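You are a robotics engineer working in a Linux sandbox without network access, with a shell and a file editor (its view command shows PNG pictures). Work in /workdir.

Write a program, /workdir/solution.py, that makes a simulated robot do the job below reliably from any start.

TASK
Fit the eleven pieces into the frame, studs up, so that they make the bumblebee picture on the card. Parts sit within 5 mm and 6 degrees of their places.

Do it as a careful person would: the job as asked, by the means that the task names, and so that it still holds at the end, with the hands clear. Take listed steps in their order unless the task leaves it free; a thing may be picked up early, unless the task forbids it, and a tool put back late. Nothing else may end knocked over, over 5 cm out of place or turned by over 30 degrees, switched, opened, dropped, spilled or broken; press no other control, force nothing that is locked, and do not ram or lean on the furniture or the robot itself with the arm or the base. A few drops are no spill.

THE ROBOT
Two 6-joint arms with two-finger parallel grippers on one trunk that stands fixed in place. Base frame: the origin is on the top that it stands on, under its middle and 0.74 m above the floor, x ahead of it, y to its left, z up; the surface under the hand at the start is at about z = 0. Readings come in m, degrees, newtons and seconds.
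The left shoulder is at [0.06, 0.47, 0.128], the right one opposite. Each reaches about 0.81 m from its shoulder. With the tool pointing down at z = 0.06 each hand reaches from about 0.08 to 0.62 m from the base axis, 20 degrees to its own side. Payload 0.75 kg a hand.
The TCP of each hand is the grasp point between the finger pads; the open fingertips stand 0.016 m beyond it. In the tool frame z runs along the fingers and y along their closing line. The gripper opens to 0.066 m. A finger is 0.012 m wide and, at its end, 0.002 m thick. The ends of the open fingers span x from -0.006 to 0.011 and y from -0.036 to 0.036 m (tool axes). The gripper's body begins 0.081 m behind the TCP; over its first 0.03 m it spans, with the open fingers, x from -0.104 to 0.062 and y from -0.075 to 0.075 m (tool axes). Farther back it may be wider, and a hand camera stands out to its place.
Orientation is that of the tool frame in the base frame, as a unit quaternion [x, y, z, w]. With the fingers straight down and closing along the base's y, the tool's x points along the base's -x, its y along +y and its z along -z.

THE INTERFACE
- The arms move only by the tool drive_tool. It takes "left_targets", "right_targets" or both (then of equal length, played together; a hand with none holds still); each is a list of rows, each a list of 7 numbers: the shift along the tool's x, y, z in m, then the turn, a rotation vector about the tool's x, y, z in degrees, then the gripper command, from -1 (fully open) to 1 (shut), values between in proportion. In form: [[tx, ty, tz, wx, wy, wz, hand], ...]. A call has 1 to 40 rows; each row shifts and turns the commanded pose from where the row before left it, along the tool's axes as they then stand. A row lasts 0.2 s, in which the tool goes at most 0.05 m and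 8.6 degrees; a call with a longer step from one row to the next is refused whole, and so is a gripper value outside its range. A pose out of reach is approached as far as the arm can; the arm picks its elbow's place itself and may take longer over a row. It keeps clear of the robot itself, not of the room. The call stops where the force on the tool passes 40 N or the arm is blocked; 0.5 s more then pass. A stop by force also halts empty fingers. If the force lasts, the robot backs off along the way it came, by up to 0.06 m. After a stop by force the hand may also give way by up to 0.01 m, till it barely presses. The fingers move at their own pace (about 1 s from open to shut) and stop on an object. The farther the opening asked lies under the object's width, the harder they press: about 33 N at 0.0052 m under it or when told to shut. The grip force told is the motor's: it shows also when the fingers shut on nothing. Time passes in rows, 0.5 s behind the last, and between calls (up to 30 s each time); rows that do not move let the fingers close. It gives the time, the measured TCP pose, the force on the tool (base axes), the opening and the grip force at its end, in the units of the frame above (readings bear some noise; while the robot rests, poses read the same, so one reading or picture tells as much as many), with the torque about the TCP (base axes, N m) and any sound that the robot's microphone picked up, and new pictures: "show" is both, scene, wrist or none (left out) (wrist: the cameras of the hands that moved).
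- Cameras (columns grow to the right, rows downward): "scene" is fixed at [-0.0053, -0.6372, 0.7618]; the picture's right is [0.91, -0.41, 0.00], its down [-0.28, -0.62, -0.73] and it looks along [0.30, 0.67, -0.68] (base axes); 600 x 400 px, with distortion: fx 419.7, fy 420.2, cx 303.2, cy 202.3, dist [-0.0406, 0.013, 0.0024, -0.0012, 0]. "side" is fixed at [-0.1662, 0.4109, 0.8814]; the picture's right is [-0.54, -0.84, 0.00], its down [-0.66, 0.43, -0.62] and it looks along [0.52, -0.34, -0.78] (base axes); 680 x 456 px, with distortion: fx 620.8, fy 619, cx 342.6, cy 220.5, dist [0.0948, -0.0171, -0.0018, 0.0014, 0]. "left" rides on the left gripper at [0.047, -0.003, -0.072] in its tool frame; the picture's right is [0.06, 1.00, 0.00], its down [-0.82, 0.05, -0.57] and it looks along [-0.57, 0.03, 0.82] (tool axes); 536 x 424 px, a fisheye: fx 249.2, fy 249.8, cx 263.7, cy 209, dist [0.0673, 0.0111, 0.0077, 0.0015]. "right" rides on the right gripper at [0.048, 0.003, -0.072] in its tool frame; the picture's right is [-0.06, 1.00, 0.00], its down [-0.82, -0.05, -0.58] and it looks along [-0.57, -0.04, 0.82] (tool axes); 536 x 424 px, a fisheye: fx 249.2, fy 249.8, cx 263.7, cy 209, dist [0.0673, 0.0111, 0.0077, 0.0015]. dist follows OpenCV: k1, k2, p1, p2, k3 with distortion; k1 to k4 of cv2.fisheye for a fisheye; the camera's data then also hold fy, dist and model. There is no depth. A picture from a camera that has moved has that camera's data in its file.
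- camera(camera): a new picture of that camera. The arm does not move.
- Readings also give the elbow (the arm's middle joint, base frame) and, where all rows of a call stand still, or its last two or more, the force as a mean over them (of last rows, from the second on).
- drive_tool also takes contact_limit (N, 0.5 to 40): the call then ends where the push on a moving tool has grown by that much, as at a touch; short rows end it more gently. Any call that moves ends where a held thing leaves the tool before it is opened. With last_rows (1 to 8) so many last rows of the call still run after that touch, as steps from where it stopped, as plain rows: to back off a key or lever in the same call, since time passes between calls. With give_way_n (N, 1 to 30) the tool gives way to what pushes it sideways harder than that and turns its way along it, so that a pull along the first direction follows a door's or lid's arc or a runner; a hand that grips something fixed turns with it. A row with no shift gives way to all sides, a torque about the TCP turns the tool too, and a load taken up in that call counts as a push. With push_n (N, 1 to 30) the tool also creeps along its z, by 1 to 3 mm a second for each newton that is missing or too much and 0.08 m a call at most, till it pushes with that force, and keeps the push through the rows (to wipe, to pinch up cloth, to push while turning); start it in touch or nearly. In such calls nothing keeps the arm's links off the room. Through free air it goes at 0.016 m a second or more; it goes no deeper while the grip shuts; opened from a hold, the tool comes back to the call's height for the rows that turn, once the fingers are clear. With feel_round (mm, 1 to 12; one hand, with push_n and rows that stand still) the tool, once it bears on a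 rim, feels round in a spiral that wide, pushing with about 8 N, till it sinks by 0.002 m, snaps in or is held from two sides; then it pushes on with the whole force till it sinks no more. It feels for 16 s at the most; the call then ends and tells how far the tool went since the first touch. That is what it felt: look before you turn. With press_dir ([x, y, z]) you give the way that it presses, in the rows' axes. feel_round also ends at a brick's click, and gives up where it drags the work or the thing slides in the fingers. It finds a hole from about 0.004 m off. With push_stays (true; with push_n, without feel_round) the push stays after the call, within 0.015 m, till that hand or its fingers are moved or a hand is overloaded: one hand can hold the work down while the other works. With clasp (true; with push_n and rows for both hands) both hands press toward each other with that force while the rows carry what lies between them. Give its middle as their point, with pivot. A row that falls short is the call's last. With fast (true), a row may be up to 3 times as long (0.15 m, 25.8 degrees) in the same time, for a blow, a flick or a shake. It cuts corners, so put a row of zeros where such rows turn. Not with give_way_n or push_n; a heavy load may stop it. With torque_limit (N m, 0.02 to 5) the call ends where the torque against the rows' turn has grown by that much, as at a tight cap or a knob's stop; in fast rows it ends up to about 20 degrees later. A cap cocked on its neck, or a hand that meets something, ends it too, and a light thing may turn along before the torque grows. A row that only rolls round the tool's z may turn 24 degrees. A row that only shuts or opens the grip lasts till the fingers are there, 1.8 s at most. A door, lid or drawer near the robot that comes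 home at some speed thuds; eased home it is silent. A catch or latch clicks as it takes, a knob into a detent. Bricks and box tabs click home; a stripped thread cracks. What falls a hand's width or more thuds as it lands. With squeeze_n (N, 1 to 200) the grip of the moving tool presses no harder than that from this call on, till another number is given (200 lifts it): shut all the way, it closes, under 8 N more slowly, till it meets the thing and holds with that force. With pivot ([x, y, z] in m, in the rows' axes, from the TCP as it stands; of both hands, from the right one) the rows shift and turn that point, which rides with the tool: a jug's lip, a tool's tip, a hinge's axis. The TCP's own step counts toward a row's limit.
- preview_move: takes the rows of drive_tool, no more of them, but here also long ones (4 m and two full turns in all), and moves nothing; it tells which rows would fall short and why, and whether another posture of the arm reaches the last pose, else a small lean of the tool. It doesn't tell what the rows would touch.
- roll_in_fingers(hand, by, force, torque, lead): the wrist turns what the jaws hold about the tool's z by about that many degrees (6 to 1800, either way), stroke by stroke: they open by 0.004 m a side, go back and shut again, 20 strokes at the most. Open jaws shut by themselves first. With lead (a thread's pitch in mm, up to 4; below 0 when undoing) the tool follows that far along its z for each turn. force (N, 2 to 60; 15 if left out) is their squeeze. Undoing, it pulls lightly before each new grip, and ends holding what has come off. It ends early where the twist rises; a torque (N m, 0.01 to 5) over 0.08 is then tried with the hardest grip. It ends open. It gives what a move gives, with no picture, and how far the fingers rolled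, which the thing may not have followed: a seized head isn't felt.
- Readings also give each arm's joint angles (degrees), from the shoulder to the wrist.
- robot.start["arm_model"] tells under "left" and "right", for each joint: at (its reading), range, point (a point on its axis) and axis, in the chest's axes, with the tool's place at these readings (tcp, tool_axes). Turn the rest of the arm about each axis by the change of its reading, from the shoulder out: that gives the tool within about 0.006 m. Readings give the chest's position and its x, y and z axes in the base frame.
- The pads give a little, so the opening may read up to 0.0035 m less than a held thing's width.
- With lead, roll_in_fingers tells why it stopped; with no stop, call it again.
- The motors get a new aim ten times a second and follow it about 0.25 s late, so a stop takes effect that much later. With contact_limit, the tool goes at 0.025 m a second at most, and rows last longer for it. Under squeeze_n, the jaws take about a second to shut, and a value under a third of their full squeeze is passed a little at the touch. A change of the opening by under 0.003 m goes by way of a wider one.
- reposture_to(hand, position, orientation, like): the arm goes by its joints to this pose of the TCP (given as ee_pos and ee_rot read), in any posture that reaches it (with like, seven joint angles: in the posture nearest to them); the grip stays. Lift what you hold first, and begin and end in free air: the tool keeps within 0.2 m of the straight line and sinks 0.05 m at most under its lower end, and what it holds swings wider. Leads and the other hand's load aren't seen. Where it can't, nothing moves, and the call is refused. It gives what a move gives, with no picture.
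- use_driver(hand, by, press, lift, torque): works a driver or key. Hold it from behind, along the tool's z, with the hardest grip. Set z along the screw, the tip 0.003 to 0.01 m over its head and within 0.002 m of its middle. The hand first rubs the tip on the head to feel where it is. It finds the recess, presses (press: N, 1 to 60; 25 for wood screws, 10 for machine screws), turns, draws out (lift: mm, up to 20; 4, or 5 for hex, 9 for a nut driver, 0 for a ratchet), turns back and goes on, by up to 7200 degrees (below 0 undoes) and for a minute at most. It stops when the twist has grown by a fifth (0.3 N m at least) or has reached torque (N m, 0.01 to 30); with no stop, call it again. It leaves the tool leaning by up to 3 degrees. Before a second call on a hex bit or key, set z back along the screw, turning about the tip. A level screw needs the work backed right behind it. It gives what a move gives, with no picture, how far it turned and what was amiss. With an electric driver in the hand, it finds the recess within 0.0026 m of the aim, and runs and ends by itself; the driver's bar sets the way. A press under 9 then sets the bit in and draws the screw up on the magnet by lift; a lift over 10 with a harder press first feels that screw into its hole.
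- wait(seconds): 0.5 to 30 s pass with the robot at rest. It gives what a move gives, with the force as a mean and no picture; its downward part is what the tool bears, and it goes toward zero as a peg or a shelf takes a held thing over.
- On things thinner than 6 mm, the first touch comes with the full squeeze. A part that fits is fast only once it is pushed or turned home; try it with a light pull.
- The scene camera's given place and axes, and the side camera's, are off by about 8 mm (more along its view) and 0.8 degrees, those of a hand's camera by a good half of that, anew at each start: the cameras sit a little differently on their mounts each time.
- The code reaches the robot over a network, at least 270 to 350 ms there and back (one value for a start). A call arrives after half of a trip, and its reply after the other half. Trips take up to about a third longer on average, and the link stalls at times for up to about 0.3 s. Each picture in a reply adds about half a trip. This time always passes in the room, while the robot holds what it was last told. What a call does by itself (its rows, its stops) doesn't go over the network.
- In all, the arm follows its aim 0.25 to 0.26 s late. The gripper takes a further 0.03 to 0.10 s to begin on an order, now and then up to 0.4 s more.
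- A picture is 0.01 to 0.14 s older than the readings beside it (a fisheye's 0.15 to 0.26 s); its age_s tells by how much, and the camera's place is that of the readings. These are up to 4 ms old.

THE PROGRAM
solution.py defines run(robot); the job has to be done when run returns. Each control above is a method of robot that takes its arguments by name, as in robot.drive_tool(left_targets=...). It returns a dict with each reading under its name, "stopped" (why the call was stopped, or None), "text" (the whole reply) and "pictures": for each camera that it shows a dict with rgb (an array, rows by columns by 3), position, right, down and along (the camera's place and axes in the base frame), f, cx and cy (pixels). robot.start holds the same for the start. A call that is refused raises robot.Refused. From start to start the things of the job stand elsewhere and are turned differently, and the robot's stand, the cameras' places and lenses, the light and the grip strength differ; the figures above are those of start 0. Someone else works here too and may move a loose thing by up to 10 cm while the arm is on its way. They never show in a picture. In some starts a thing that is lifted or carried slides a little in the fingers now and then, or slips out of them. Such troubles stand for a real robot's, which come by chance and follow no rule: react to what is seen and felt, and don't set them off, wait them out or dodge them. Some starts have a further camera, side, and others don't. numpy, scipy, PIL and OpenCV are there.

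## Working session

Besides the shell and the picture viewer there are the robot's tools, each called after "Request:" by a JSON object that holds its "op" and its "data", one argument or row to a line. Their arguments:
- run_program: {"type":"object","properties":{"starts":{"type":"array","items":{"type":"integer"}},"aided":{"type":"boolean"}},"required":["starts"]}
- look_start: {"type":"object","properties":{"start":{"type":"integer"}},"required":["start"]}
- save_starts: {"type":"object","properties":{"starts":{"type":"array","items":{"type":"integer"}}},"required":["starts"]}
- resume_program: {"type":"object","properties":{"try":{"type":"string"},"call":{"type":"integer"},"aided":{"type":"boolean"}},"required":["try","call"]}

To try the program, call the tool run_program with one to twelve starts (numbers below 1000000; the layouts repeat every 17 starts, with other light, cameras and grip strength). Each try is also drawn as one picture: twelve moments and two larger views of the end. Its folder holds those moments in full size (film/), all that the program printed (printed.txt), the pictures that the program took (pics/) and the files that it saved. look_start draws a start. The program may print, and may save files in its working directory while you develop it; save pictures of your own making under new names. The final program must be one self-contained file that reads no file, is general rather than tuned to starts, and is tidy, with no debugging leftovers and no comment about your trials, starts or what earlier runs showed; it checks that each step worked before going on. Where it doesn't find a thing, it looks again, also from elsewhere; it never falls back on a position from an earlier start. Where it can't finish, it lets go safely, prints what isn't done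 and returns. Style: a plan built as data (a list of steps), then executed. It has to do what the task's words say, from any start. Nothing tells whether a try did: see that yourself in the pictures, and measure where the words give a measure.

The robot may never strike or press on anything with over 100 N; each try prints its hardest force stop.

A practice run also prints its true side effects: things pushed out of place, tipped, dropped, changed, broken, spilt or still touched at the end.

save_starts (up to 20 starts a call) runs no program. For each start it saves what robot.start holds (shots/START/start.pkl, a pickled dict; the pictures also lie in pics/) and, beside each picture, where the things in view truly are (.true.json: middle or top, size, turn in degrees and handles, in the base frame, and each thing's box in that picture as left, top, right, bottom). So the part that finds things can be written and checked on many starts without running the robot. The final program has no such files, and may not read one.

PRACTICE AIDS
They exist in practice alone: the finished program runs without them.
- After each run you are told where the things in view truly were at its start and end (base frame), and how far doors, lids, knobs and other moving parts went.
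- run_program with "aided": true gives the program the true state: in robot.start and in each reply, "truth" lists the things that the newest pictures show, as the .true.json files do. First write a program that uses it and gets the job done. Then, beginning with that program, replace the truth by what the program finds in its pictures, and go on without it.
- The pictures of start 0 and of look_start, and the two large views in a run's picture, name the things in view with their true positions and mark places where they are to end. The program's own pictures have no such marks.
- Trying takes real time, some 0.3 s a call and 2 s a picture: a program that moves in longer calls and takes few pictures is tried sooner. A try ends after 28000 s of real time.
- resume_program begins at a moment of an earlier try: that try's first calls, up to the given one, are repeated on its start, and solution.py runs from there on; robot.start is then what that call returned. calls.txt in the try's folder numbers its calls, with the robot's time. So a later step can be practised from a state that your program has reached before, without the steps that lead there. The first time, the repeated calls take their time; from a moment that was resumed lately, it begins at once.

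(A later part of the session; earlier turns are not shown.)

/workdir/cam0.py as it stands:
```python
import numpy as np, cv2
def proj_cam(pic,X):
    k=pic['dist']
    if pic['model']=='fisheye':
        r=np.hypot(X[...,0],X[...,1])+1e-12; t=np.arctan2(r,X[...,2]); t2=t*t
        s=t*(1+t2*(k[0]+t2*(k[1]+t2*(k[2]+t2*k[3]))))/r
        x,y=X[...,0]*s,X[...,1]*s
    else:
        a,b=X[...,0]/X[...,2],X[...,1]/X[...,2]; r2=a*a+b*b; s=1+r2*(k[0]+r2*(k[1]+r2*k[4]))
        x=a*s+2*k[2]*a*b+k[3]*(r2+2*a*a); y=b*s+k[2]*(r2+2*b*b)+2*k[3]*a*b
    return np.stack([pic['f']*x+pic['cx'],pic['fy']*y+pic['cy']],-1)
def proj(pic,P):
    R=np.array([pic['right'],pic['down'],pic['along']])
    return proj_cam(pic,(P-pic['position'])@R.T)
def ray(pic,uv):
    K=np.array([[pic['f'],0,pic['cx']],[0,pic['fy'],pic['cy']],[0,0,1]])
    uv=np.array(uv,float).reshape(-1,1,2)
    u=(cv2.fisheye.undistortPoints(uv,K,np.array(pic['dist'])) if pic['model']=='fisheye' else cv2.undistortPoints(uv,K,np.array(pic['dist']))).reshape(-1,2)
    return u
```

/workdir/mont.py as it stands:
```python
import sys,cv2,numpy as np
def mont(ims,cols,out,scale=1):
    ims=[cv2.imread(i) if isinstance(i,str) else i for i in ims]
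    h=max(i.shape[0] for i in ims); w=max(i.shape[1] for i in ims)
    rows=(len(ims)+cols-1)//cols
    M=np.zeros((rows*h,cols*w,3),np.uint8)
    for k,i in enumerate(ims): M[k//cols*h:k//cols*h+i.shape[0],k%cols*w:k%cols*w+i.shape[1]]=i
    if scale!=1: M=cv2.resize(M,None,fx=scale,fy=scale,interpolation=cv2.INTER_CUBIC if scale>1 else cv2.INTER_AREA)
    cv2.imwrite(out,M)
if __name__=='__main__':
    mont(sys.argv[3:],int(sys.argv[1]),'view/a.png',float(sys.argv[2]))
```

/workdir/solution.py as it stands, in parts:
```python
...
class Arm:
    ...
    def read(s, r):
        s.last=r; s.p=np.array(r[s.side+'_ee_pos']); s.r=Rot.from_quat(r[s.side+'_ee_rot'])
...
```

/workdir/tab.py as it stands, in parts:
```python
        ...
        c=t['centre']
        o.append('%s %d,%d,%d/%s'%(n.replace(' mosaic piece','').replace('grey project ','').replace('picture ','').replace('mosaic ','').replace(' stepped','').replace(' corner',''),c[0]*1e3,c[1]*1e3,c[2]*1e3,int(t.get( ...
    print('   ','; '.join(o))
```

View /workdir/view/a.png

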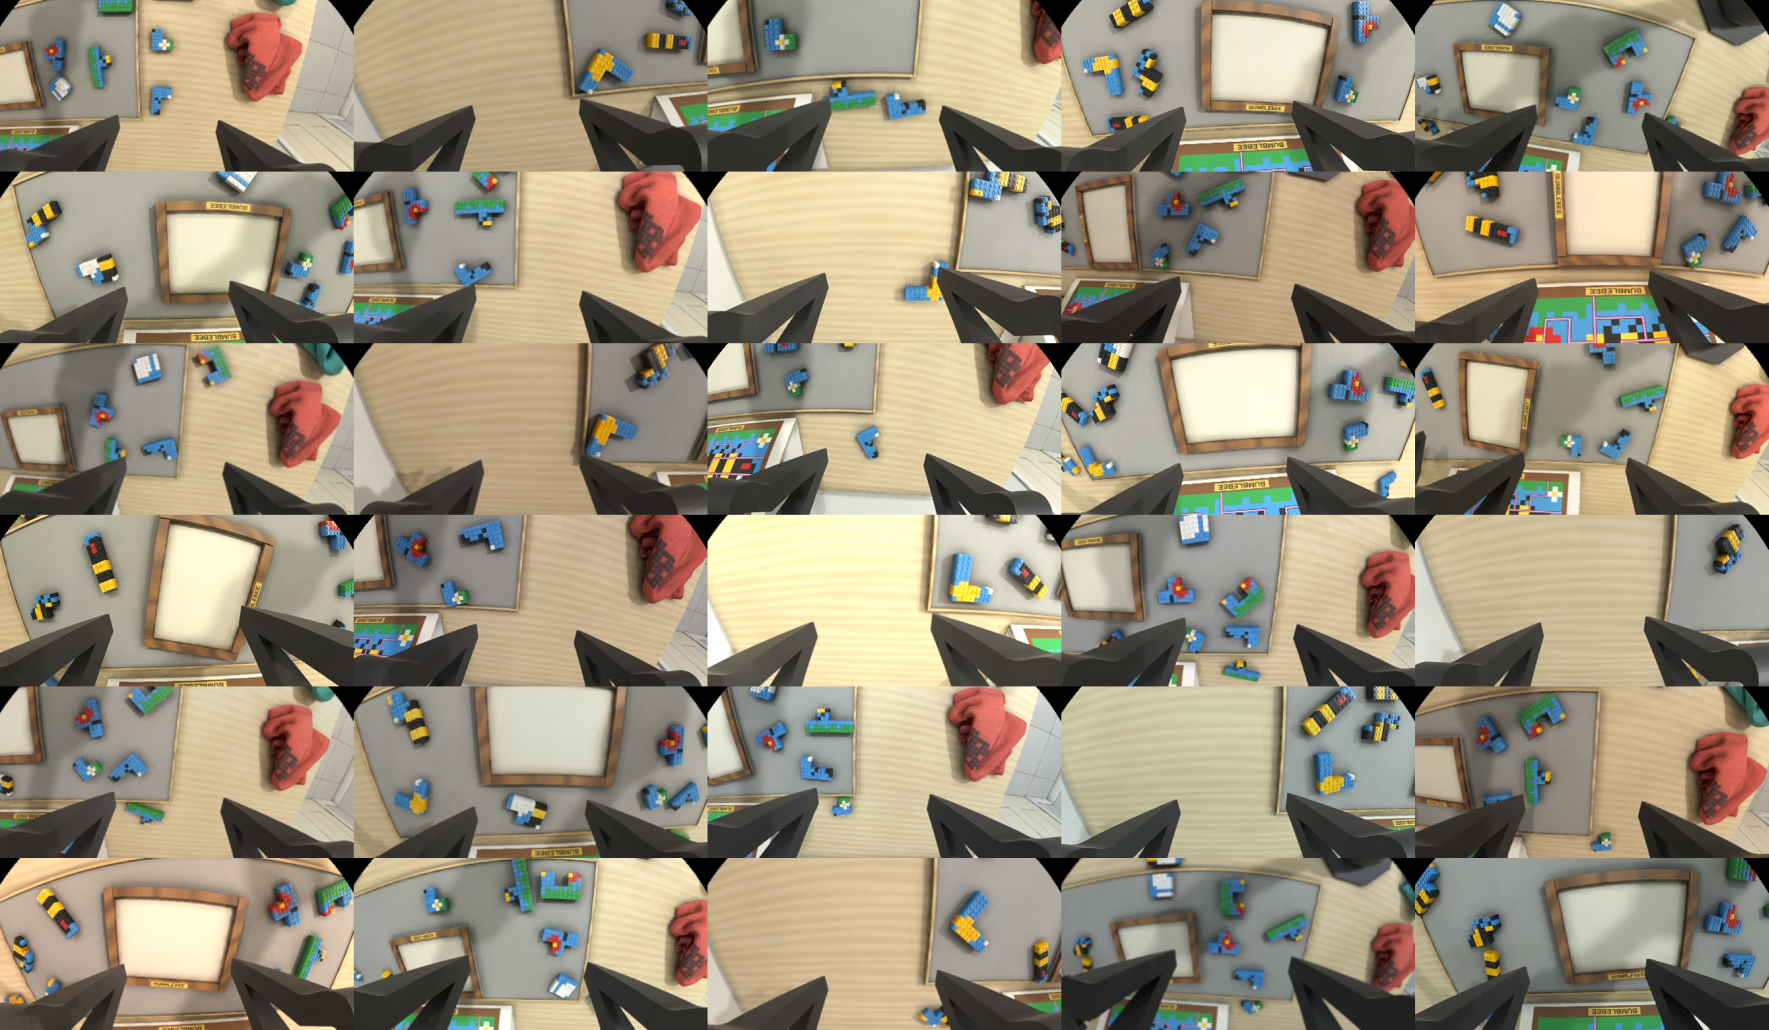

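```bash
cd /workdir; cat > fing0.py <<'E'
import pickle,numpy as np,cv2
from cam0 import *
from scipy.spatial.transform import Rotation as Rot
from scipy.optimize import least_squares
from scipy.ndimage import map_coordinates
from mont import mont
np.set_printoptions(precision=2,suppress=True,linewidth=200)
log=pickle.load(open('runs/004_start0/log.pkl','rb'))
def mount(pic,o,s):
    Rt=Rot.from_quat(o[s+'_ee_rot']).as_matrix(); Rc=np.array([pic['right'],pic['down'],pic['along']]).T
    return Rt.T@Rc, Rt.T@(pic['position']-o[s+'_ee_pos'])
data=[]
for e in log:
    if e['tag']=='finger' and e['g']<.7: data.append((('0',e['side']),e['pic'],e['out'][e['side']+'_grip_width'],mount(e['pic'],e['out'],e['side'])))
for k in range(1,17):
    d=pickle.load(open(f'shots/{k}/start.pkl','rb'))
    for s in ('left','right'): data.append(((str(k),s),d['pictures'][s],d[s+'_grip_width'],mount(d['pictures'][s],d,s)))
for d in data[5:7]+data[12:18]: print(d[0],d[3][1]*1e3,Rot.from_matrix(d[3][0]).as_rotvec(degrees=True),d[1]['f'],d[1]['cx'],d[1]['cy'],d[1]['dist'])
# triangulate corner points of dark silhouette in left cam
for side in ('left','right'):
  pts=[]
  for key,pic,w,(R,t) in data[:12]:
    if key[1]!=side: continue
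    g=pic['rgb'].astype('f4').mean(2); big=cv2.resize(g,None,fx=4,fy=4,interpolation=cv2.INTER_CUBIC)
    m=(big<(np.median(g[100:140])+35)/2).astype('u1'); m[:480]=0; m[:,:300]=0; m[:,-300:]=0; m[1300:]=0
    cs=sorted(cv2.findContours(m,cv2.RETR_EXTERNAL,cv2.CHAIN_APPROX_NONE)[0],key=cv2.contourArea)[-2:]
    cs.sort(key=lambda c:c[:,0,0].mean())
    row=[]
    for c,sg in zip(cs,(1,-1)):
        c=c[:,0]; a=c[np.argmin(c[:,1]-.6*sg*c[:,0])]; b=c[np.argmax(sg*c[:,0]+.1*c[:,1])]
        row.append([(a+.5)/4-.5,(b+.5)/4-.5])
    pts.append((w,row))
  for j in range(2):
    def res(X):
        return np.concatenate([proj_cam(pic0,(np.array([X[0],X[3]+sg*(w/2+X[1]),X[2]])-t0)@R0)-row[i][j] for w,row in pts for i,sg in enumerate((-1,1))])
    pic0,(R0,t0)=[(d[1],d[3]) for d in data if d[0][1]==side][0]
    r=least_squares(res,[0,0,.016,0]); print(side,j,r.x*1e3,np.std(r.fun))
pickle.dump(data,open('fingdata.pkl','wb'))
E
python3 fing0.py
```

```text
('0', 'right') [ 47.39   2.73 -70.72] [-26.72 -28.56  90.21] 249.2 263.7 209.0 [0.07 0.01 0.01 0.  ]
('0', 'left') [ 47.59  -3.52 -71.51] [-28.18 -26.38  83.64] 249.2 263.7 209.0 [0.07 0.01 0.01 0.  ]
('1', 'left') [ 44.01  -2.67 -67.08] [-28.17 -26.41  83.6 ] 249.2 263.7 209.0 [0.07 0.01 0.01 0.  ]
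('1', 'right') [ 47.6    2.76 -71.05] [-26.94 -28.53  90.14] 249.2 263.7 209.0 [0.07 0.01 0.01 0.  ]
('2', 'left') [ 47.4   -2.16 -71.46] [-28.07 -26.4   83.51] 249.2 263.7 209.0 [0.07 0.01 0.01 0.  ]
('2', 'right') [ 47.69   2.75 -70.68] [-26.91 -28.53  90.24] 249.2 263.7 209.0 [0.07 0.01 0.01 0.  ]
('3', 'left') [ 46.97  -2.33 -71.66] [-28.16 -26.53  83.56] 249.2 263.7 209.0 [0.07 0.01 0.01 0.  ]
('3', 'right') [ 47.46   2.69 -70.87] [-26.95 -28.53  90.18] 249.2 263.7 209.0 [0.07 0.01 0.01 0.  ]
left 0 [ 9.75  0.17 22.57 -1.73] 0.23221392193575222
left 1 [-29.56   4.28  38.61  -2.41] 35.862409500312594
right 0 [13.67  0.38  7.19 -0.85] 0.3267200870420093
right 1 [ 3.98  0.15  6.85 -0.92] 0.5410924822284061
```

```bash
cd /workdir; cat > fing1.py <<'E'
import pickle,numpy as np,cv2
from cam0 import *
from scipy.spatial.transform import Rotation as Rot
from scipy.optimize import least_squares
from scipy.ndimage import map_coordinates
from mont import mont
np.set_printoptions(precision=2,suppress=True,linewidth=200)
data=pickle.load(open('fingdata.pkl','rb'))
NOM={'left':data[6][3],'right':data[0][3]}
for s in NOM: print(s,NOM[s][0].T,NOM[s][1])
keys=sorted({d[0] for d in data}); cam={k:np.zeros(6) for k in keys}
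# O, A2, A, B, I  (mm)
G=np.array([[14,14,-15],[11,1.5,15],[11,0,15],[1,0,15],[-5,3,-15.]])
def pts(G,w,c,side,pic):
    R,t=NOM[side]; R=R@Rot.from_rotvec(c[3:]*np.pi/180).as_matrix(); t=t+R@c[:3]*1e-3
    out=[];nn=[]
    for sg in (-1,1):
        for i,n in enumerate((14,1,4,16)):
            f=((np.arange(n)+.5)/n)[:,None]
            if i==0: f=.03+f*.95
            if i==2: f=.1+f*.8
            P=G[i]*(1-f)+G[i+1]*f; Q=P+(G[i+1]-G[i])*.01
            u,v=[proj_cam(pic,((X*1e-3+[0,w/2,0])*[1,sg,1]-t)@R) for X in (P,Q)]
            d=v-u; d/=np.linalg.norm(d,axis=1)[:,None]
            out.append(u); nn.append(np.c_[-d[:,1],d[:,0]]*sg)
    return np.vstack(out),np.vstack(nn)
def search(pic,u,n,Rg):
    g=pic['rgb'].astype('f4').max(2); s=np.arange(-Rg-4,Rg+4.01,.25)
    X=u[:,None]+n[:,None]*s[:,None]; p=map_coordinates(g,[X[...,1],X[...,0]],order=1)
    a,b=p[:,:-24],p[:,24:]; sc=(b-a)*(a<95)*(a<.6*b); sc=sc*(1-.3*np.abs(s[12:-12])/Rg)
    k=sc.argmax(1)+12; off=[];ok=[]
    for i,kk in enumerate(k):
        seg=p[i,kk-12:kk+13]; t=(seg-seg[0])/(seg[-1]-seg[0]+1e-6); j=np.argmax(t>.5)
        off.append(s[kk-12]+.25*(j-1+(.5-t[j-1])/(t[j]-t[j-1]+1e-9))); ok.append(sc[i].max()>45)
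    return u+n*np.array(off)[:,None],np.array(ok)
for it,Rg in enumerate((25,20,12,8,5,3,2,2)):
    obs=[]
    for key,pic,w,_ in data:
        u,n=pts(G,w,cam[key],key[1],pic); m,ok=search(pic,u,n,min(Rg,w*1000 if it>0 else 8)); obs.append((m,n,ok&(it>0 or w>.06)))
    def unpack(x):
        g=G.copy(); g[:]=x[:15].reshape(5,3); return g,{k:x[15+6*i:21+6*i] for i,k in enumerate(keys)}
    def res(x):
        g,c=unpack(x); r=[]
        for (key,pic,w,_),(m,n,ok) in zip(data,obs):
            u,_=pts(g,w,c[key],key[1],pic); r.append(((u-m)*n).sum(1)*ok/.5)
        r+=[c[k]/[3,3,6,.4,.4,.4]*.5 for k in keys]
        r.append(np.array([g[0,2]+15,g[4,2]+15,g[1,2]-g[2,2],g[1,0]-g[2,0],g[2,2]-g[3,2]])*[10,10,10,10,1]); r.append((g-G).ravel()*(1 if it<2 else .1))
        return np.concatenate(r)
    x0=np.r_[G.ravel(),np.concatenate([cam[k] for k in keys])]
    if it==0:
        from scipy.sparse import lil_matrix
        S=lil_matrix((len(res(x0)),len(x0))); S[:,:15]=1
        for i,d in enumerate(data): j=keys.index(d[0]); S[70*i:70*i+70,15+6*j:21+6*j]=1
        for j in range(len(keys)): S[70*len(data)+6*j:70*len(data)+6*j+6,15+6*j:21+6*j]=1
    r=least_squares(res,x0,loss='cauchy',f_scale=max(1,Rg/3),jac_sparsity=S,max_nfev=15,x_scale='jac')
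    G,cam=unpack(r.x); print(it,np.median(np.abs(r.fun[:70*len(data)]))*.5,G.ravel())
C=np.array([cam[k] for k in keys]); print(C.mean(0),C.std(0),np.abs(C).max(0))
print(cam[('0','left')],cam[('0','right')])
ims=[]
for key,pic,w,_ in data[::4][:12]:
    I=cv2.resize(pic['rgb'][110:310,100:440,::-1],None,fx=1.5,fy=1.5); u,n=pts(G,w,cam[key],key[1],pic)
    for p in u: cv2.circle(I,tuple(((p-[100,110]+.5)*1.5).astype(int)),1,(0,0,255),-1)
    ims.append(I)
mont(ims,3,'view/a.png')
E
time python3 fing1.py
```

```text
left [[ 0.06  1.   -0.  ]
 [-0.82  0.05 -0.58]
 [-0.57  0.04  0.82]] [ 0.05 -0.   -0.07]
right [[-0.06  1.    0.  ]
 [-0.82 -0.05 -0.57]
 [-0.57 -0.03  0.82]] [ 0.05  0.   -0.07]
0 0.0 [ 14.74  15.63 -13.78  10.84   1.25  14.39  10.59   0.17  14.71   0.69  -0.05  14.06  -6.96   1.78 -14.75]
1 0.6641507284848049 [ 15.18  16.26 -13.19  10.72   0.88  13.81  10.18   0.09  14.01   0.43  -0.02  14.54  -7.56   1.68 -13.62]
2 0.302504554833062 [ 15.05  16.46 -13.38  10.6    1.09  14.37  10.31  -0.03  14.12   0.47   0.05  14.92  -7.66   1.84 -11.94]
3 0.21912049669303646 [ 15.07  16.47 -13.29  10.59   1.1   14.33  10.43  -0.08  14.24   0.44   0.01  14.75  -7.77   2.05 -10.51]
4 0.17848545844203811 [ 15.11  16.23 -13.3   10.61   1.13  14.31  10.46  -0.07  14.29   0.44   0.01  14.89  -7.81   2.12  -9.65]
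5 0.15154087744447653 [ 15.14  16.09 -13.32  10.6    1.24  14.29  10.5   -0.07  14.33   0.42   0.01  14.81  -7.78   2.17  -8.92]
6 0.14735518612444423 [ 15.17  15.97 -13.33  10.59   1.27  14.29  10.5   -0.08  14.33   0.42   0.01  14.82  -7.81   2.2   -8.6 ]
7 0.14418920952730885 [ 15.21  15.92 -13.39  10.58   1.3   14.3   10.49  -0.08  14.33   0.43   0.01  14.82  -7.83   2.21  -8.46]
[ 0.47 -0.41 -1.98  0.2   0.23  0.13] [1.4  1.99 5.64 0.89 0.75 0.66] [ 5.11  3.54 13.76  1.65  2.69  3.26]
[ 0.74  2.7  -7.14 -1.14  0.53  0.15] [ 0.66 -0.72  8.56  0.56  0.26  0.16]
real	0m57.124s
user	0m57.120s
sys	0m0.059s
```

View /workdir/view/a.png

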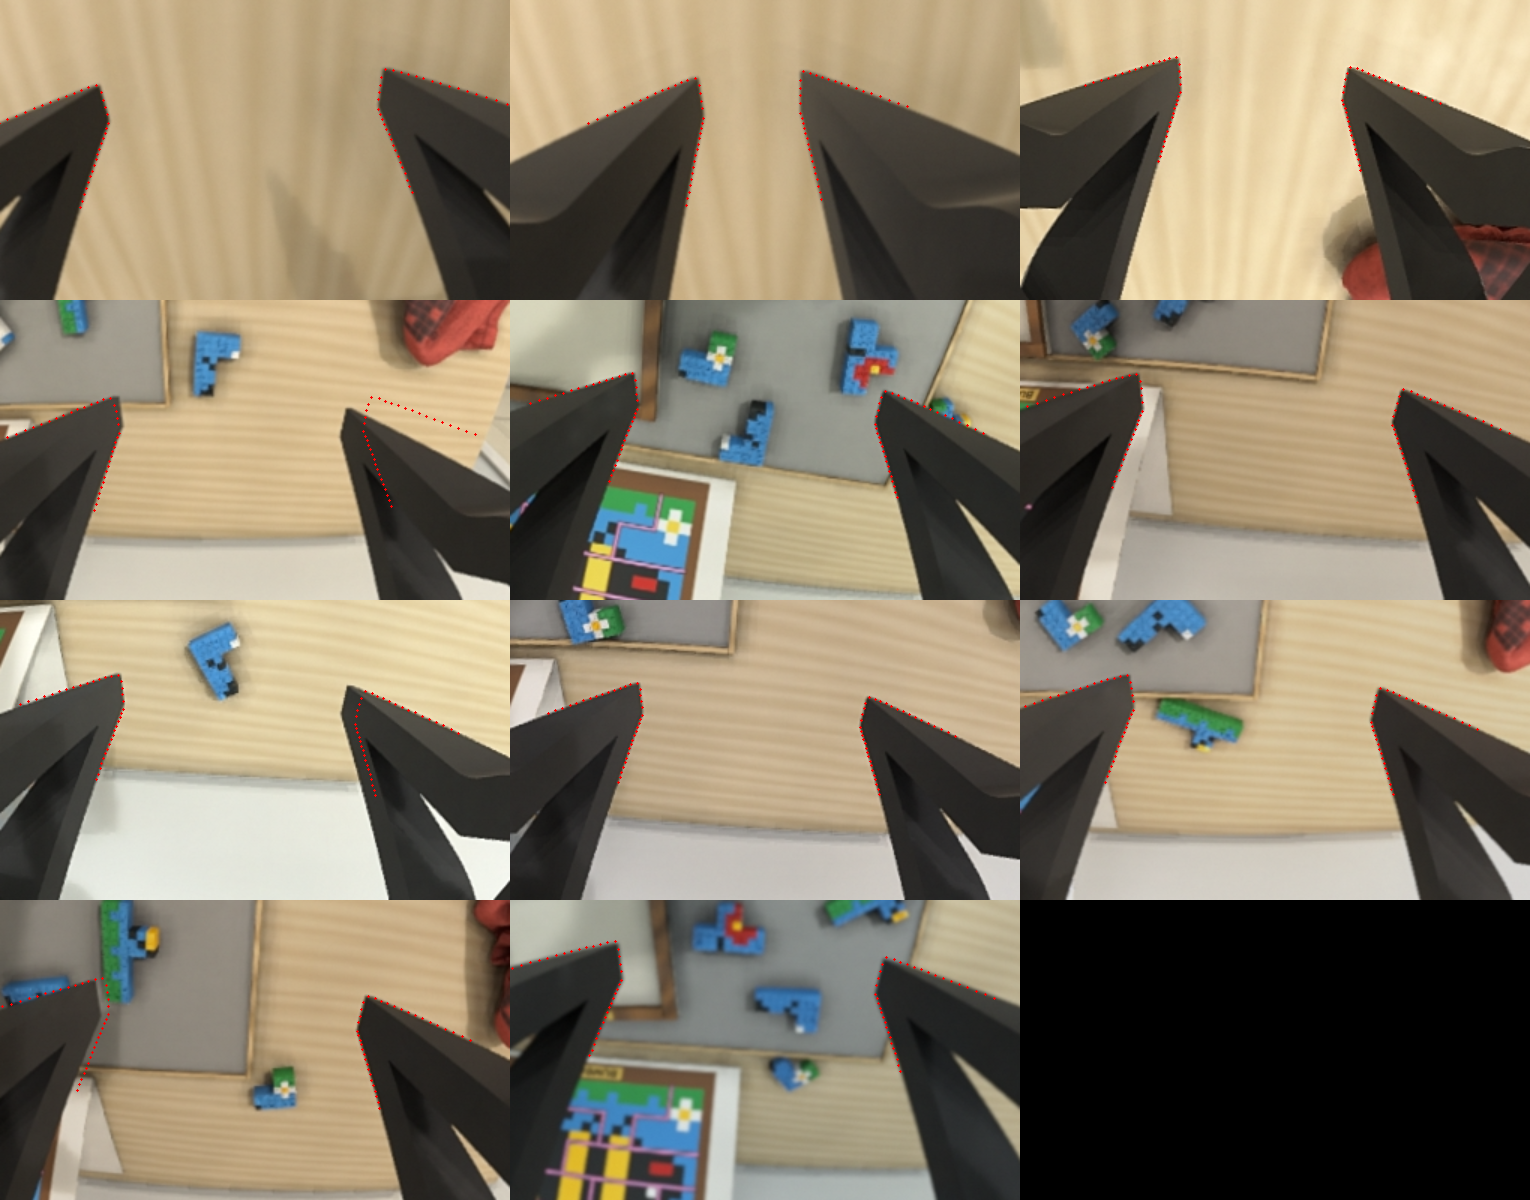

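```bash
cd /workdir; mkdir -p src
cat > src/10_base.py <<'E'
import itertools

import cv2
import numpy as np
from scipy.spatial.transform import Rotation

# Lengths are in millimetres and angles in radians, unless a name says otherwise.
DEG = np.pi / 180

# ---------------------------------------------------------------- the puzzle

STUDS = """
bbbbbbbbbbbbbbbbbbbyyyyb
bbbbbbwwwbbbwwwbbbyyyyyy
bbbbbwwwwwbwwwwwbbyyyyyy
bkbbbwwwwwbwwwwwbbbyyyyb
bbkbbbwwwwbwwwwbbbbbbbbb
bbbkbbbwwwbwwwbbbbbbbbbb
bbbkkkyykkyykkyybbbbbbbb
bbkkkkyykkyykkyykbbbbbbb
bkkwkkyykkyykkyykkbbbbbb
bkkkkkyykkyykkyykkkkbbbb
bkrrkkyykkyykkyykkbbrrrb
bbkkkkyykkyykkyykbbrryrr
bbbbbkyykkyykkyybbbrryrr
bbbbbbbkbbkbbkbbbbbbrrrb
bwbbbbkbbkbbkbbbbbbbbgbb
wywbbbbbbbbbbbbbgbbgbgbg
gwggbgggbggbgggbgggggggg
gggggggggggggggggggggggg
""".split()
TILING = """
HHCSSLLL
HCCSSGGL
HCCGGGPL
TTTTOOPP
MMBOONPN
MBBBBNNN
""".split()
NAMES = {"H": "hooked", "C": "chunky", "S": "square", "L": "large corner", "G": "long stepped",
         "P": "pronged", "T": "straight", "O": "short stepped", "M": "small corner",
         "B": "branched", "N": "notched"}

PITCH, CELL = 8.0, 24.0
INSET = 0.4                     # a piece's sides stand this far inside its cells
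BODY, STUD, STUD_RADIUS = 16.0, 1.7, 2.4
INNER = np.array([96.5, 72.5])  # half sizes of the frame
OUTER = np.array([112.5, 88.5])
FLOOR, RIM = 3.0, 17.0
PLATE = np.array([[-31.0, -86.0], [31.0, -75.0]])
BOARD_TOP = 9.0

GROUND, BLUE, GREEN, RED, YELLOW, WHITE, BLACK, WOOD, GOLD, LINING = range(10)


# ---------------------------------------------------------------- poses

def pose(shift=(0, 0, 0), turn=(0, 0, 0)):
    matrix = np.eye(4)
    matrix[:3, :3] = Rotation.from_rotvec(turn).as_matrix()
    matrix[:3, 3] = shift
    return matrix


def flat(x, y, z, yaw):
    return pose((x, y, z), (0, 0, yaw))


def inverse(matrix):
    result = np.eye(4)
    result[:3, :3] = matrix[:3, :3].T
    result[:3, 3] = -matrix[:3, 3] @ matrix[:3, :3]
    return result


def apply(matrix, points):
    return np.asarray(points) @ matrix[:3, :3].T + matrix[:3, 3]


def twist(matrix):
    return np.r_[matrix[:3, 3], Rotation.from_matrix(matrix[:3, :3]).as_rotvec()]


def between(start, end):
    """The shift and turn from one pose to another, in the first one's axes."""
    return twist(inverse(start) @ end)


def heading(matrix):
    return np.arctan2(matrix[1, 0], matrix[0, 0])


def slant(matrix):
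    return np.arccos(np.clip(matrix[2, 2], -1, 1))


def wrap(angle):
    return (angle + np.pi) % (2 * np.pi) - np.pi


def norm(vectors):
    return np.linalg.norm(vectors, axis=-1)


E
cat > src/20_shapes.py <<'E'
# ---------------------------------------------------------------- solid models

def line_samples(start, end, spacing):
    start, end = np.array(start, float), np.array(end, float)
    length = norm(end - start)
    count = max(1, int(round(length / spacing)))
    share = (np.arange(count)[:, None] + 0.5) / count
    return np.c_[start + share * (end - start), np.tile((end - start) / length, (count, 1))]


class Shape:
    """Boxes with a paint, and samples (point, direction) of the edges that may show."""

    def ready(self, boxes, edges):
        self.boxes = np.array(boxes, float)
        self.edges = np.vstack(edges)
        low, high = self.boxes[:, 0].min(0), self.boxes[:, 1].max(0)
        self.middle, self.radius = (low + high) / 2, norm(high - low) / 2 + STUD

    def cast(self, origin, rays):
        """Depth and material where rays in the shape's own axes first meet it."""
        rays = np.where(np.abs(rays) < 1e-9, 1e-9, rays)
        depth = np.full(len(rays), np.inf)
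        for low, high in self.boxes:
            a, b = ((low - origin) / rays).T, ((high - origin) / rays).T
            near, far = np.minimum(a, b).max(0), np.maximum(a, b).min(0)
            depth = np.where((near < far) & (near > 0), np.minimum(depth, near), depth)
        depth = self.relief(origin, rays, depth)
        material = np.full(len(rays), GROUND)
        hit = np.isfinite(depth)
        material[hit] = self.paint(origin + rays[hit] * depth[hit, None])
        return depth, material

    def relief(self, origin, rays, depth):
        return depth


class PieceShape(Shape):
    """Origin under the middle of the bounding box, x to the picture's right, y to its top."""

    def __init__(self, letter):
        cells = np.array([[c == letter for c in row] for row in TILING[::-1]]).T
        low, high = np.argwhere(cells).min(0), np.argwhere(cells).max(0) + 1
        self.cells = cells[low[0]:high[0], low[1]:high[1]]
        self.half = (high - low) * CELL / 2
        self.home = np.r_[(low + high - cells.shape) * CELL / 2, FLOOR]
        colours = np.array([[" bgrywk".index(c) for c in row] for row in STUDS[::-1]]).T
        colours = colours * np.kron(cells, np.ones((3, 3), int))
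        self.colours = np.pad(colours[3 * low[0]:3 * high[0], 3 * low[1]:3 * high[1]], 1)
        self.studs = (np.argwhere(self.colours) - 0.5) * PITCH - self.half
        self.ready(list(self.rectangles()), list(self.seams()))

    def rectangles(self):
        spans = [itertools.combinations(range(n + 1), 2) for n in self.cells.shape]
        full = [(a, c, b, d) for (a, b), (c, d) in itertools.product(*spans) if self.cells[a:b, c:d].all()]
        for box in full:
            if not any(other != box and other[0] <= box[0] and other[1] <= box[1]
                       and other[2] >= box[2] and other[3] >= box[3] for other in full):
                yield [np.r_[np.array(box[:2]) * CELL - self.half + INSET, 0],
                       np.r_[np.array(box[2:]) * CELL - self.half - INSET, BODY]]

    def seams(self):
        solid = self.colours > 0
        for i, j in np.ndindex(solid.shape[0] - 1, solid.shape[1] - 1):
            corner = np.array([i, j]) * PITCH - self.half
            for across, along in ((np.array([1, 0]), np.array([0, 1])), (np.array([0, 1]), np.array([1, 0]))):
                a, b = self.colours[tuple([i, j] + along)], self.colours[i + 1, j + 1]
                if a != b:
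                    start = corner + across * INSET * (int(b > 0) - int(a > 0))
                    for z in (BODY,) if a and b else (BODY, 0):
                        yield line_samples([*start, z], [*(start + along * PITCH), z], PITCH / 3)
            block = solid[i:i + 2, j:j + 2].astype(int)
            if 0 < block.sum() < 4:
                spot = corner + INSET * np.sign([np.diff(block.sum(1))[0], np.diff(block.sum(0))[0]])
                yield line_samples([*spot, 1], [*spot, BODY - 1], 3.5)

    def paint(self, points):
        index = np.floor((points[:, :2] + self.half) / PITCH).astype(int) + 1
        index = np.clip(index, 0, np.array(self.colours.shape) - 1)
        return self.colours[index[:, 0], index[:, 1]]

    def relief(self, origin, rays, depth):
        reach = (BODY + STUD - origin[2]) / rays[:, 2]
        spots = origin + rays * reach[:, None]
        on_stud = norm((spots[:, :2] + self.half) % PITCH - PITCH / 2) < STUD_RADIUS
        return np.where(on_stud & (reach > 0) & (reach < depth) & (self.paint(spots) > 0), reach, depth)


class FrameShape(Shape):
    """Origin under the frame's middle, the name plate toward -y."""

    def __init__(self):
        (a, b), (c, d) = INNER, OUTER
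        boxes = [[(-c, -d, 0), (c, -b, RIM)], [(-c, b, 0), (c, d, RIM)], [(-c, -d, 0), (-a, d, RIM)],
                 [(a, -d, 0), (c, d, RIM)], [(-a, -b, 0), (a, b, FLOOR)]]
        edges = []
        for (low, high), z in (((-INNER, INNER), RIM), ((-INNER, INNER), FLOOR), ((-OUTER, OUTER), RIM),
                               ((-OUTER, OUTER), 0), (PLATE, RIM)):
            ring = [(low[0], low[1], z), (high[0], low[1], z), (high[0], high[1], z), (low[0], high[1], z)]
            edges += [line_samples(ring[k - 1], ring[k], 4.0) for k in range(4)]
        self.ready(boxes, edges)

    def paint(self, points):
        plate = (points[:, :2] > PLATE[0]).all(1) & (points[:, :2] < PLATE[1]).all(1)
        lining = (np.abs(points[:, :2]) < INNER - 1e-3).all(1)
        return np.where(plate, GOLD, np.where(lining, LINING, WOOD))


E
cat > src/30_vision.py <<'E'
# ---------------------------------------------------------------- pictures

# Colour classes in (log brightness, log red/green, log blue/green): mean and covariance.
COLOUR_CLASSES = [
    ([0.25, 0.04, -0.10], [[0.16, 0, 0], [0, 0.005, 0], [0, 0, 0.02]]),
    ([-0.15, -0.62, 0.30], [[0.12, 0, 0], [0, 0.03, 0], [0, 0, 0.015]]),
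    ([-0.40, -0.62, -0.50], [[0.12, 0, 0], [0, 0.03, 0], [0, 0, 0.03]]),
    ([-0.40, 1.10, -0.05], [[0.12, 0, 0], [0, 0.06, 0], [0, 0, 0.03]]),
    ([0.05, 0.22, -1.20], [[0.12, 0, 0], [0, 0.012, 0], [0, 0, 0.12]]),
    ([-1.10, 0.00, 0.00], [[0.07, 0, 0], [0, 0.01, 0], [0, 0, 0.012]]),
    ([-0.35, 0.30, -0.30], [[0.09, 0, 0], [0, 0.008, 0], [0, 0, 0.012]]),
]
CLASS_OF = np.array([0, 1, 2, 3, 4, 0, 5, 6, 4, 0])


def colour_features(rgb):
    logs = np.log(rgb + 12.0)
    return np.stack([logs.mean(-1), logs[..., 0] - logs[..., 1], logs[..., 2] - logs[..., 1]], -1)


def lookup(image, pixels):
    """Interpolated image values at an array of (column, row) places."""
    places = pixels.reshape(-1, pixels.shape[-2], 2).astype(np.float32)
    layers = image.reshape(*image.shape[:2], -1)
    parts = [cv2.remap(layers[..., k:k + 4], places, None, cv2.INTER_LINEAR, borderMode=cv2.BORDER_REPLICATE)
             for k in range(0, layers.shape[2], 4)]
    return np.concatenate([p.reshape(*pixels.shape[:-1], -1) for p in parts], -1)


class Picture:
    def __init__(self, data):
        self.data = data
        self.rgb = data["rgb"].astype(np.float32)
        axes = np.array([data["right"], data["down"], data["along"]]).T
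        self.given = pose(np.array(data["position"]) * 1000, Rotation.from_matrix(axes).as_rotvec())
        self.clear = np.zeros(self.rgb.shape[:2], np.uint8)
        self.clear[3:-3, 3:-3] = 1
        if data["model"] == "fisheye":
            rows, columns = np.indices(self.clear.shape)
            self.clear[np.hypot(columns - data["cx"], rows - data["cy"]) > 1.1 * data["f"]] = 0
        self.classes = None

    def classify(self):
        """Gives each pixel in plain view its share of every colour class."""
        features = colour_features(cv2.GaussianBlur(self.rgb, (0, 0), 0.7))
        features[..., 0] -= 4.75
        scores = []
        for mean, covariance in COLOUR_CLASSES:
            white = (features - np.float32(mean)) @ np.linalg.cholesky(np.linalg.inv(covariance)).astype("f4")
            scores.append((1 + (white * white).sum(-1) / 8) ** -5.5 / np.sqrt(np.linalg.det(covariance)))
        scores = np.stack(scores, -1).astype(np.float32)
        self.classes = scores / scores.sum(-1, keepdims=True) * self.clear[..., None]

    def project(self, points):
        k = self.data["dist"]
        if self.data["model"] == "fisheye":
            radius = np.hypot(points[..., 0], points[..., 1]) + 1e-9
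            angle = np.minimum(np.arctan2(radius, points[..., 2]), 1.5)
            s = angle * angle
            scale = angle * (1 + s * (k[0] + s * (k[1] + s * (k[2] + s * k[3])))) / radius
            x, y = points[..., 0] * scale, points[..., 1] * scale
        else:
            a, b = np.moveaxis(points[..., :2] / np.maximum(points[..., 2:], 1), -1, 0)
            s = np.minimum(a * a + b * b, 2)
            scale = 1 + s * (k[0] + s * (k[1] + s * k[4]))
            x = a * scale + 2 * k[2] * a * b + k[3] * (s + 2 * a * a)
            y = b * scale + 2 * k[3] * a * b + k[2] * (s + 2 * b * b)
        return np.stack([self.data["f"] * x + self.data["cx"], self.data["fy"] * y + self.data["cy"]], -1)

    def sees(self, pixels):
        limit = np.array(self.clear.shape[::-1]) - 1
        index = np.clip(np.rint(pixels), 0, limit).astype(int)
        return self.clear[index[..., 1], index[..., 0]] > 0

    def edge_geometry(self, points, tangents):
        """Pixels of edge points, the edges' normals, and how a point's shift moves it along the normal."""
        pixels = self.project(points)
        slopes = np.stack([self.project(points + 0.01 * axis) - pixels for axis in np.eye(3)], -1) / 0.01
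        run = np.einsum("nij,nj->ni", slopes, tangents)
        normals = np.c_[-run[:, 1], run[:, 0]] / (norm(run)[:, None] + 1e-9)
        gradients = np.einsum("ni,nij->nj", normals, slopes)
        return pixels, normals, gradients, norm(run) / (norm(gradients) + 1e-9)

    def step_offsets(self, pixels, normals):
        """Where the colour steps along each normal, in pixels, and how sure that is. Shade counts little."""
        steps = np.linspace(-3.5, 3.5, 15)
        line = pixels[:, None] + normals[:, None] * steps[:, None]
        aside = np.c_[normals[:, 1], -normals[:, 0]][:, None]
        colours = sum(lookup(self.rgb, line + aside * k) for k in (-1, 0, 1)) / 3
        before, after = colours[:, :3].mean(1), colours[:, -3:].mean(1)
        middle, jump = (before + after) / 2, after - before
        shade = 0.12 * middle
        axis = jump - shade * ((shade * jump).sum(1) / (25 + (shade * shade).sum(1)))[:, None]
        contrast = np.maximum((axis * jump).sum(1), 1e-6)
        share = np.einsum("nsc,nc->ns", colours - middle[:, None], axis) / contrast[:, None]
        rising = (share[:, :-1] < 0) & (share[:, 1:] >= 0)
        k, rows = rising.argmax(1), np.arange(len(pixels))
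        rise = np.maximum(share[rows, k + 1] - share[rows, k], 1e-6)
        offsets = steps[k] - 0.5 * share[rows, k] / rise
        sure = (rising.sum(1) == 1) & (np.abs(offsets) < 2.2) & (contrast > 150) & (rise > 0.08)
        return offsets, np.where(sure, 1 / np.sqrt(0.3 ** 2 + 100 / contrast), 0)

    def class_offsets(self, pixels, normals, first, second, reach):
        """Where one colour class gives way to the other along each normal, within reach."""
        steps = np.arange(-reach - 4, reach + 5)
        shares = lookup(self.classes, pixels[:, None] + normals[:, None] * steps[:, None])
        rows = np.arange(len(pixels))
        a, b = (np.cumsum(shares[rows, :, c], 1) for c in (first, second))
        score = np.minimum(a[:, 3:-5] - a[:, :-8], b[:, 8:] - b[:, 5:-3]) / 3
        score += 0.1 * ((a - b)[:, 3:-5] + (a - b)[:, 4:-4] - (a - b)[:, :-8] - (a - b)[:, 8:]) / 7
        best = (score - 0.3 * np.abs(steps[4:-4]) / reach).argmax(1)
        sure = (score[rows, best] > 0.4) & (first != second)
        return steps[4:-4][best].astype(float), np.where(sure, 1 / (1 + 0.1 * reach), 0)


# ---------------------------------------------------------------- fitting models to a picture

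def spread(shift, height, tilt_deg, yaw_deg):
    """The information matrix of a pose that is known to about these errors."""
    return np.diag(np.array([shift, shift, height, tilt_deg * DEG, tilt_deg * DEG, yaw_deg * DEG]) ** -2.0)


class Body:
    """A shape (or a camera) with a pose in its parent's axes, and what is known of that pose."""

    def __init__(self, shape, place, information=None, parent=None):
        self.shape, self.place, self.information, self.parent = shape, place, information, parent

    def chain(self):
        return [self] + (self.parent.chain() if self.parent else [])

    def world(self):
        return self.parent.world() @ self.place if self.parent else self.place


def cast(bodies, places, rays):
    """Depth, body number and material that rays from the camera meet first."""
    depth, owner, material = np.full(len(rays), np.inf), np.full(len(rays), -1), np.full(len(rays), GROUND)
    for number, (body, place) in enumerate(zip(bodies, places)):
        middle = apply(place, body.shape.middle)
        near = np.flatnonzero(middle @ middle - (rays @ middle) ** 2 < body.shape.radius ** 2)
        if len(near):
            reach, paint = body.shape.cast(inverse(place)[:3, 3], rays[near] @ place[:3, :3])
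            first = reach < depth[near]
            depth[near[first]], owner[near[first]], material[near[first]] = reach[first], number, paint[first]
    return depth, owner, material


def find_edges(picture, camera, bodies, reach):
    """Pairs each cleanly visible edge sample with its place in the picture."""
    view = inverse(camera.world())
    places = [view @ body.world() for body in bodies]
    local = np.vstack([body.shape.edges for body in bodies])
    owner = np.concatenate([np.full(len(body.shape.edges), k) for k, body in enumerate(bodies)])
    points = np.vstack([apply(p, b.shape.edges[:, :3]) for p, b in zip(places, bodies)])
    tangents = np.vstack([b.shape.edges[:, 3:] @ p[:3, :3].T for p, b in zip(places, bodies)])
    pixels, normals, gradients, broadside = picture.edge_geometry(points, tangents)
    keep = np.flatnonzero(picture.sees(pixels + 4 * normals) & picture.sees(pixels - 4 * normals) & (broadside > 0.3))
    sideways = gradients[keep] / norm(gradients[keep])[:, None] ** 2
    rays = points[keep, None] + sideways[:, None] * np.array([-3, -1.5, -0.3, 0.3, 1.5, 3])[:, None]
    depth, seen, material = (a.reshape(-1, 6) for a in cast(bodies, places, (rays / norm(rays)[..., None]).reshape(-1, 3)))
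    own = ((seen[:, 2:4] == owner[keep, None]) & (np.abs(depth[:, 2:4] - norm(points[keep])[:, None]) < 2)).any(1)
    clean = own & (material[:, :3] == material[:, 2:3]).all(1) & (material[:, 3:] == material[:, 3:4]).all(1)
    clean &= material[:, 2] != material[:, 3]
    keep, material = keep[clean], material[clean]
    if not len(keep):
        return None
    if reach:
        offsets, weights = picture.class_offsets(pixels[keep], normals[keep], CLASS_OF[material[:, 2]],
                                                 CLASS_OF[material[:, 3]], reach)
    else:
        offsets, weights = picture.step_offsets(pixels[keep], normals[keep])
    return {"owner": owner[keep], "local": local[keep, :3], "normals": normals[keep], "weights": weights,
            "pixels": pixels[keep] + normals[keep] * offsets[:, None], "gradients": gradients[keep],
            "material": material[:, 2:4]}


def fit(picture, camera, bodies, reaches=(6, 3, 0, 0)):
    """Moves the camera and the bodies, as far as their information lets them, onto the picture's edges.
    Gives for each body how many of its edge samples should show and how many of them were met."""
    free = list({id(b): b for leaf in [camera] + bodies for b in leaf.chain() if b.information is not None}.values())
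    priors = [body.place for body in free]
    counts = np.zeros((len(bodies), 2), int)
    for reach in reaches:
        edges = find_edges(picture, camera, bodies, reach)
        if edges is None:
            break
        signs = np.array([[(f in b.chain()) - (f in camera.chain()) for f in free] for b in bodies])[edges["owner"]]
        for softness in (3, 1.5, 1):
            eye = camera.world()
            places = np.array([body.world() for body in bodies])[edges["owner"]]
            points = np.einsum("nij,nj->ni", places[:, :3, :3], edges["local"]) + places[:, :3, 3]
            misses = ((edges["pixels"] - picture.project(apply(inverse(eye), points))) * edges["normals"]).sum(1)
            gradients = edges["gradients"] @ eye[:3, :3].T
            columns = []
            for k, body in enumerate(free):
                place = body.world()
                lever = np.cross(points - place[:3, 3], gradients)
                columns.append(np.c_[gradients @ place[:3, :3], lever @ place[:3, :3]] * signs[:, k:k + 1])
            slopes = np.hstack(columns)
            scale = softness * (0.5 + 0.25 * reach)
            weights = 0.3 * edges["weights"] ** 2 / (1 + (misses / scale) ** 2) ** 2
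            normal, pull = slopes.T @ (slopes * weights[:, None]), slopes.T @ (weights * misses)
            for k, (body, prior) in enumerate(zip(free, priors)):
                part = slice(6 * k, 6 * k + 6)
                normal[part, part] += body.information
                pull[part] += body.information @ between(body.place, prior)
            for body, step in zip(free, np.linalg.solve(normal, pull).reshape(-1, 6)):
                body.place = body.place @ pose(step[:3], step[3:])
        met = (edges["weights"] > 0) & (np.abs(misses) < 1.0)
        counts = np.stack([np.bincount(edges["owner"], w, len(bodies)) for w in (np.ones(len(met)), met)], 1)
        covariance = np.linalg.inv(normal)
        for k, body in enumerate(free):
            body.covariance = covariance[6 * k:6 * k + 6, 6 * k:6 * k + 6]
        picture.last = dict(edges, misses=misses, slopes=slopes, w=weights, normal=normal)
    return counts


E
cat > dev.py <<'E'
import glob as _g, pickle, sys, time
for _f in sorted(_g.glob('/workdir/src/*.py')): exec(compile(open(_f).read(),_f,'exec'))
from mont import mont
np.set_printoptions(precision=2,suppress=True,linewidth=200)
def overlay(pic,camera,bodies,scale=1.5,crop=None):
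    I=cv2.resize(pic.data['rgb'][...,::-1],None,fx=scale,fy=scale,interpolation=cv2.INTER_CUBIC).copy()
    e=find_edges(pic,camera,bodies,0)
    if e is not None:
        P=np.array([apply(inverse(camera.world())@bodies[o].world(),l) for o,l in zip(e['owner'],e['local'])]); u=pic.project(P)
        d=np.abs(((e['pixels']-u)*e['normals']).sum(1))
        for p,w,dd in zip(u,e['weights'],d): cv2.circle(I,tuple(np.rint(((p+.5)*scale-.5)*8).astype(int)),8,(0,255,0) if w>0 and dd<1 else (255,0,255),-1,cv2.LINE_AA,3)
    if crop: I=I[int(crop[1]*scale):int(crop[3]*scale),int(crop[0]*scale):int(crop[2]*scale)]
    return I
LET={v:k for k,v in NAMES.items()}
def truth_bodies(truth,info=None):
    out={}
    for t in truth:
        n=t['name'].replace(' mosaic piece','')
        if n in LET or n=='mosaic frame':
            k=LET.get(n,'F'); c=np.array(t['centre'])*1e3
            out[k]=Body(FrameShape() if k=='F' else PieceShape(k),flat(c[0],c[1],t['foot_top_z'][0]*1e3,t['yaw']*DEG),info)
    return out
E
cat > t1.py <<'E'
from dev import *
log=pickle.load(open('runs/004_start0/log.pkl','rb'))
ims=[];res=[]
for e in log:
    if 'pic' not in e or e['tag'] not in('frame','piece'): continue
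    pic=Picture(e['pic']); 
    for poly in ([(0,170),(190,140),(195,175),(120,424),(0,424)],[(536,170),(335,145),(330,180),(400,424),(536,424)]): cv2.fillPoly(pic.clear,[np.array(poly)],0)
    pic.clear[380:]=0
    t=time.time(); pic.classify()
    B=truth_bodies(log[0]['out']['truth']+[x for l in log[:60] for x in l['out'].get('truth',[])][::-1],spread(.6,.01,.01,.5))
    cam=Body(None,pic.given,spread(15,15,4,4))
    c=fit(pic,cam,list(B.values()),(30,25,15,10,6,3,0,0,0))
    print(e['tag'],(cam.place[:3,3]-pic.given[:3,3]),twist(cam.place@inverse(pic.given))[3:]/DEG,c.sum(0),'%.2f'%(time.time()-t))
    ims.append(overlay(pic,cam,list(B.values()),1)); res.append((e,cam.place,{k:b.place for k,b in B.items()}))
mont([ims[i] for i in (0,2,4,6,7,8,9,10,12)],3,'view/a.png')
pickle.dump(res,open('t1.pkl','wb'))
E
python3 t1.py
```

```text
piece [  8.68  -0.29 -10.15] [-0.81  2.11 -2.19] [187. 175.] 3.40
piece [ 6.86  0.84 -9.97] [-0.2   1.53 -2.51] [113. 112.] 3.31
piece [ 7.15  0.11 -9.82] [-0.29  1.66 -2.44] [287. 278.] 3.51
piece [  7.57   0.15 -11.03] [-0.84  1.44 -2.5 ] [236. 219.] 3.68
piece [  8.82  -1.41 -10.73] [-1.44  1.46 -2.46] [316. 292.] 3.90
piece [  9.37  -1.52 -11.96] [-1.9   0.98 -2.4 ] [448. 403.] 3.57
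frame [-7.16 -7.23  2.26] [-0.62 -3.27  0.67] [394. 274.] 3.53
frame [-8.13 -4.94 -1.11] [-0.42 -4.13  0.3 ] [219. 114.] 3.52
frame [-7.97 -8.    1.  ] [-0.62 -3.58 -0.23] [298. 196.] 3.37
frame [-7.14 -8.42  2.86] [-1.37 -3.43  0.16] [453. 364.] 3.62
frame [-7.8  -9.15 -1.47] [-2.08 -2.96  0.66] [481. 357.] 3.48
frame [0.93 3.38 4.89] [-4.52  1.7   1.56] [158.  67.] 3.15
frame [-8.16 -8.86  6.04] [-1.45 -3.35  0.15] [276. 204.] 2.55
frame [-3.66 -8.2   4.54] [-0.97 -2.01  0.67] [321. 230.] 2.48
frame [-7.63 -5.29  4.36] [-1.46 -3.33 -0.41] [116.  74.] 2.41
frame [-8.05 -6.4   4.53] [-1.91 -2.34 -0.68] [113.  73.] 2.35
frame [-26.57  -5.71  -5.1 ] [-2.7  -8.74  2.26] [93. 41.] 2.37
frame [-7.2  -8.41  1.43] [-0.88 -3.05  1.44] [259. 189.] 2.47
frame [-5.78 -6.38  3.56] [-1.   -2.35 -0.23] [133.  60.] 2.36
```

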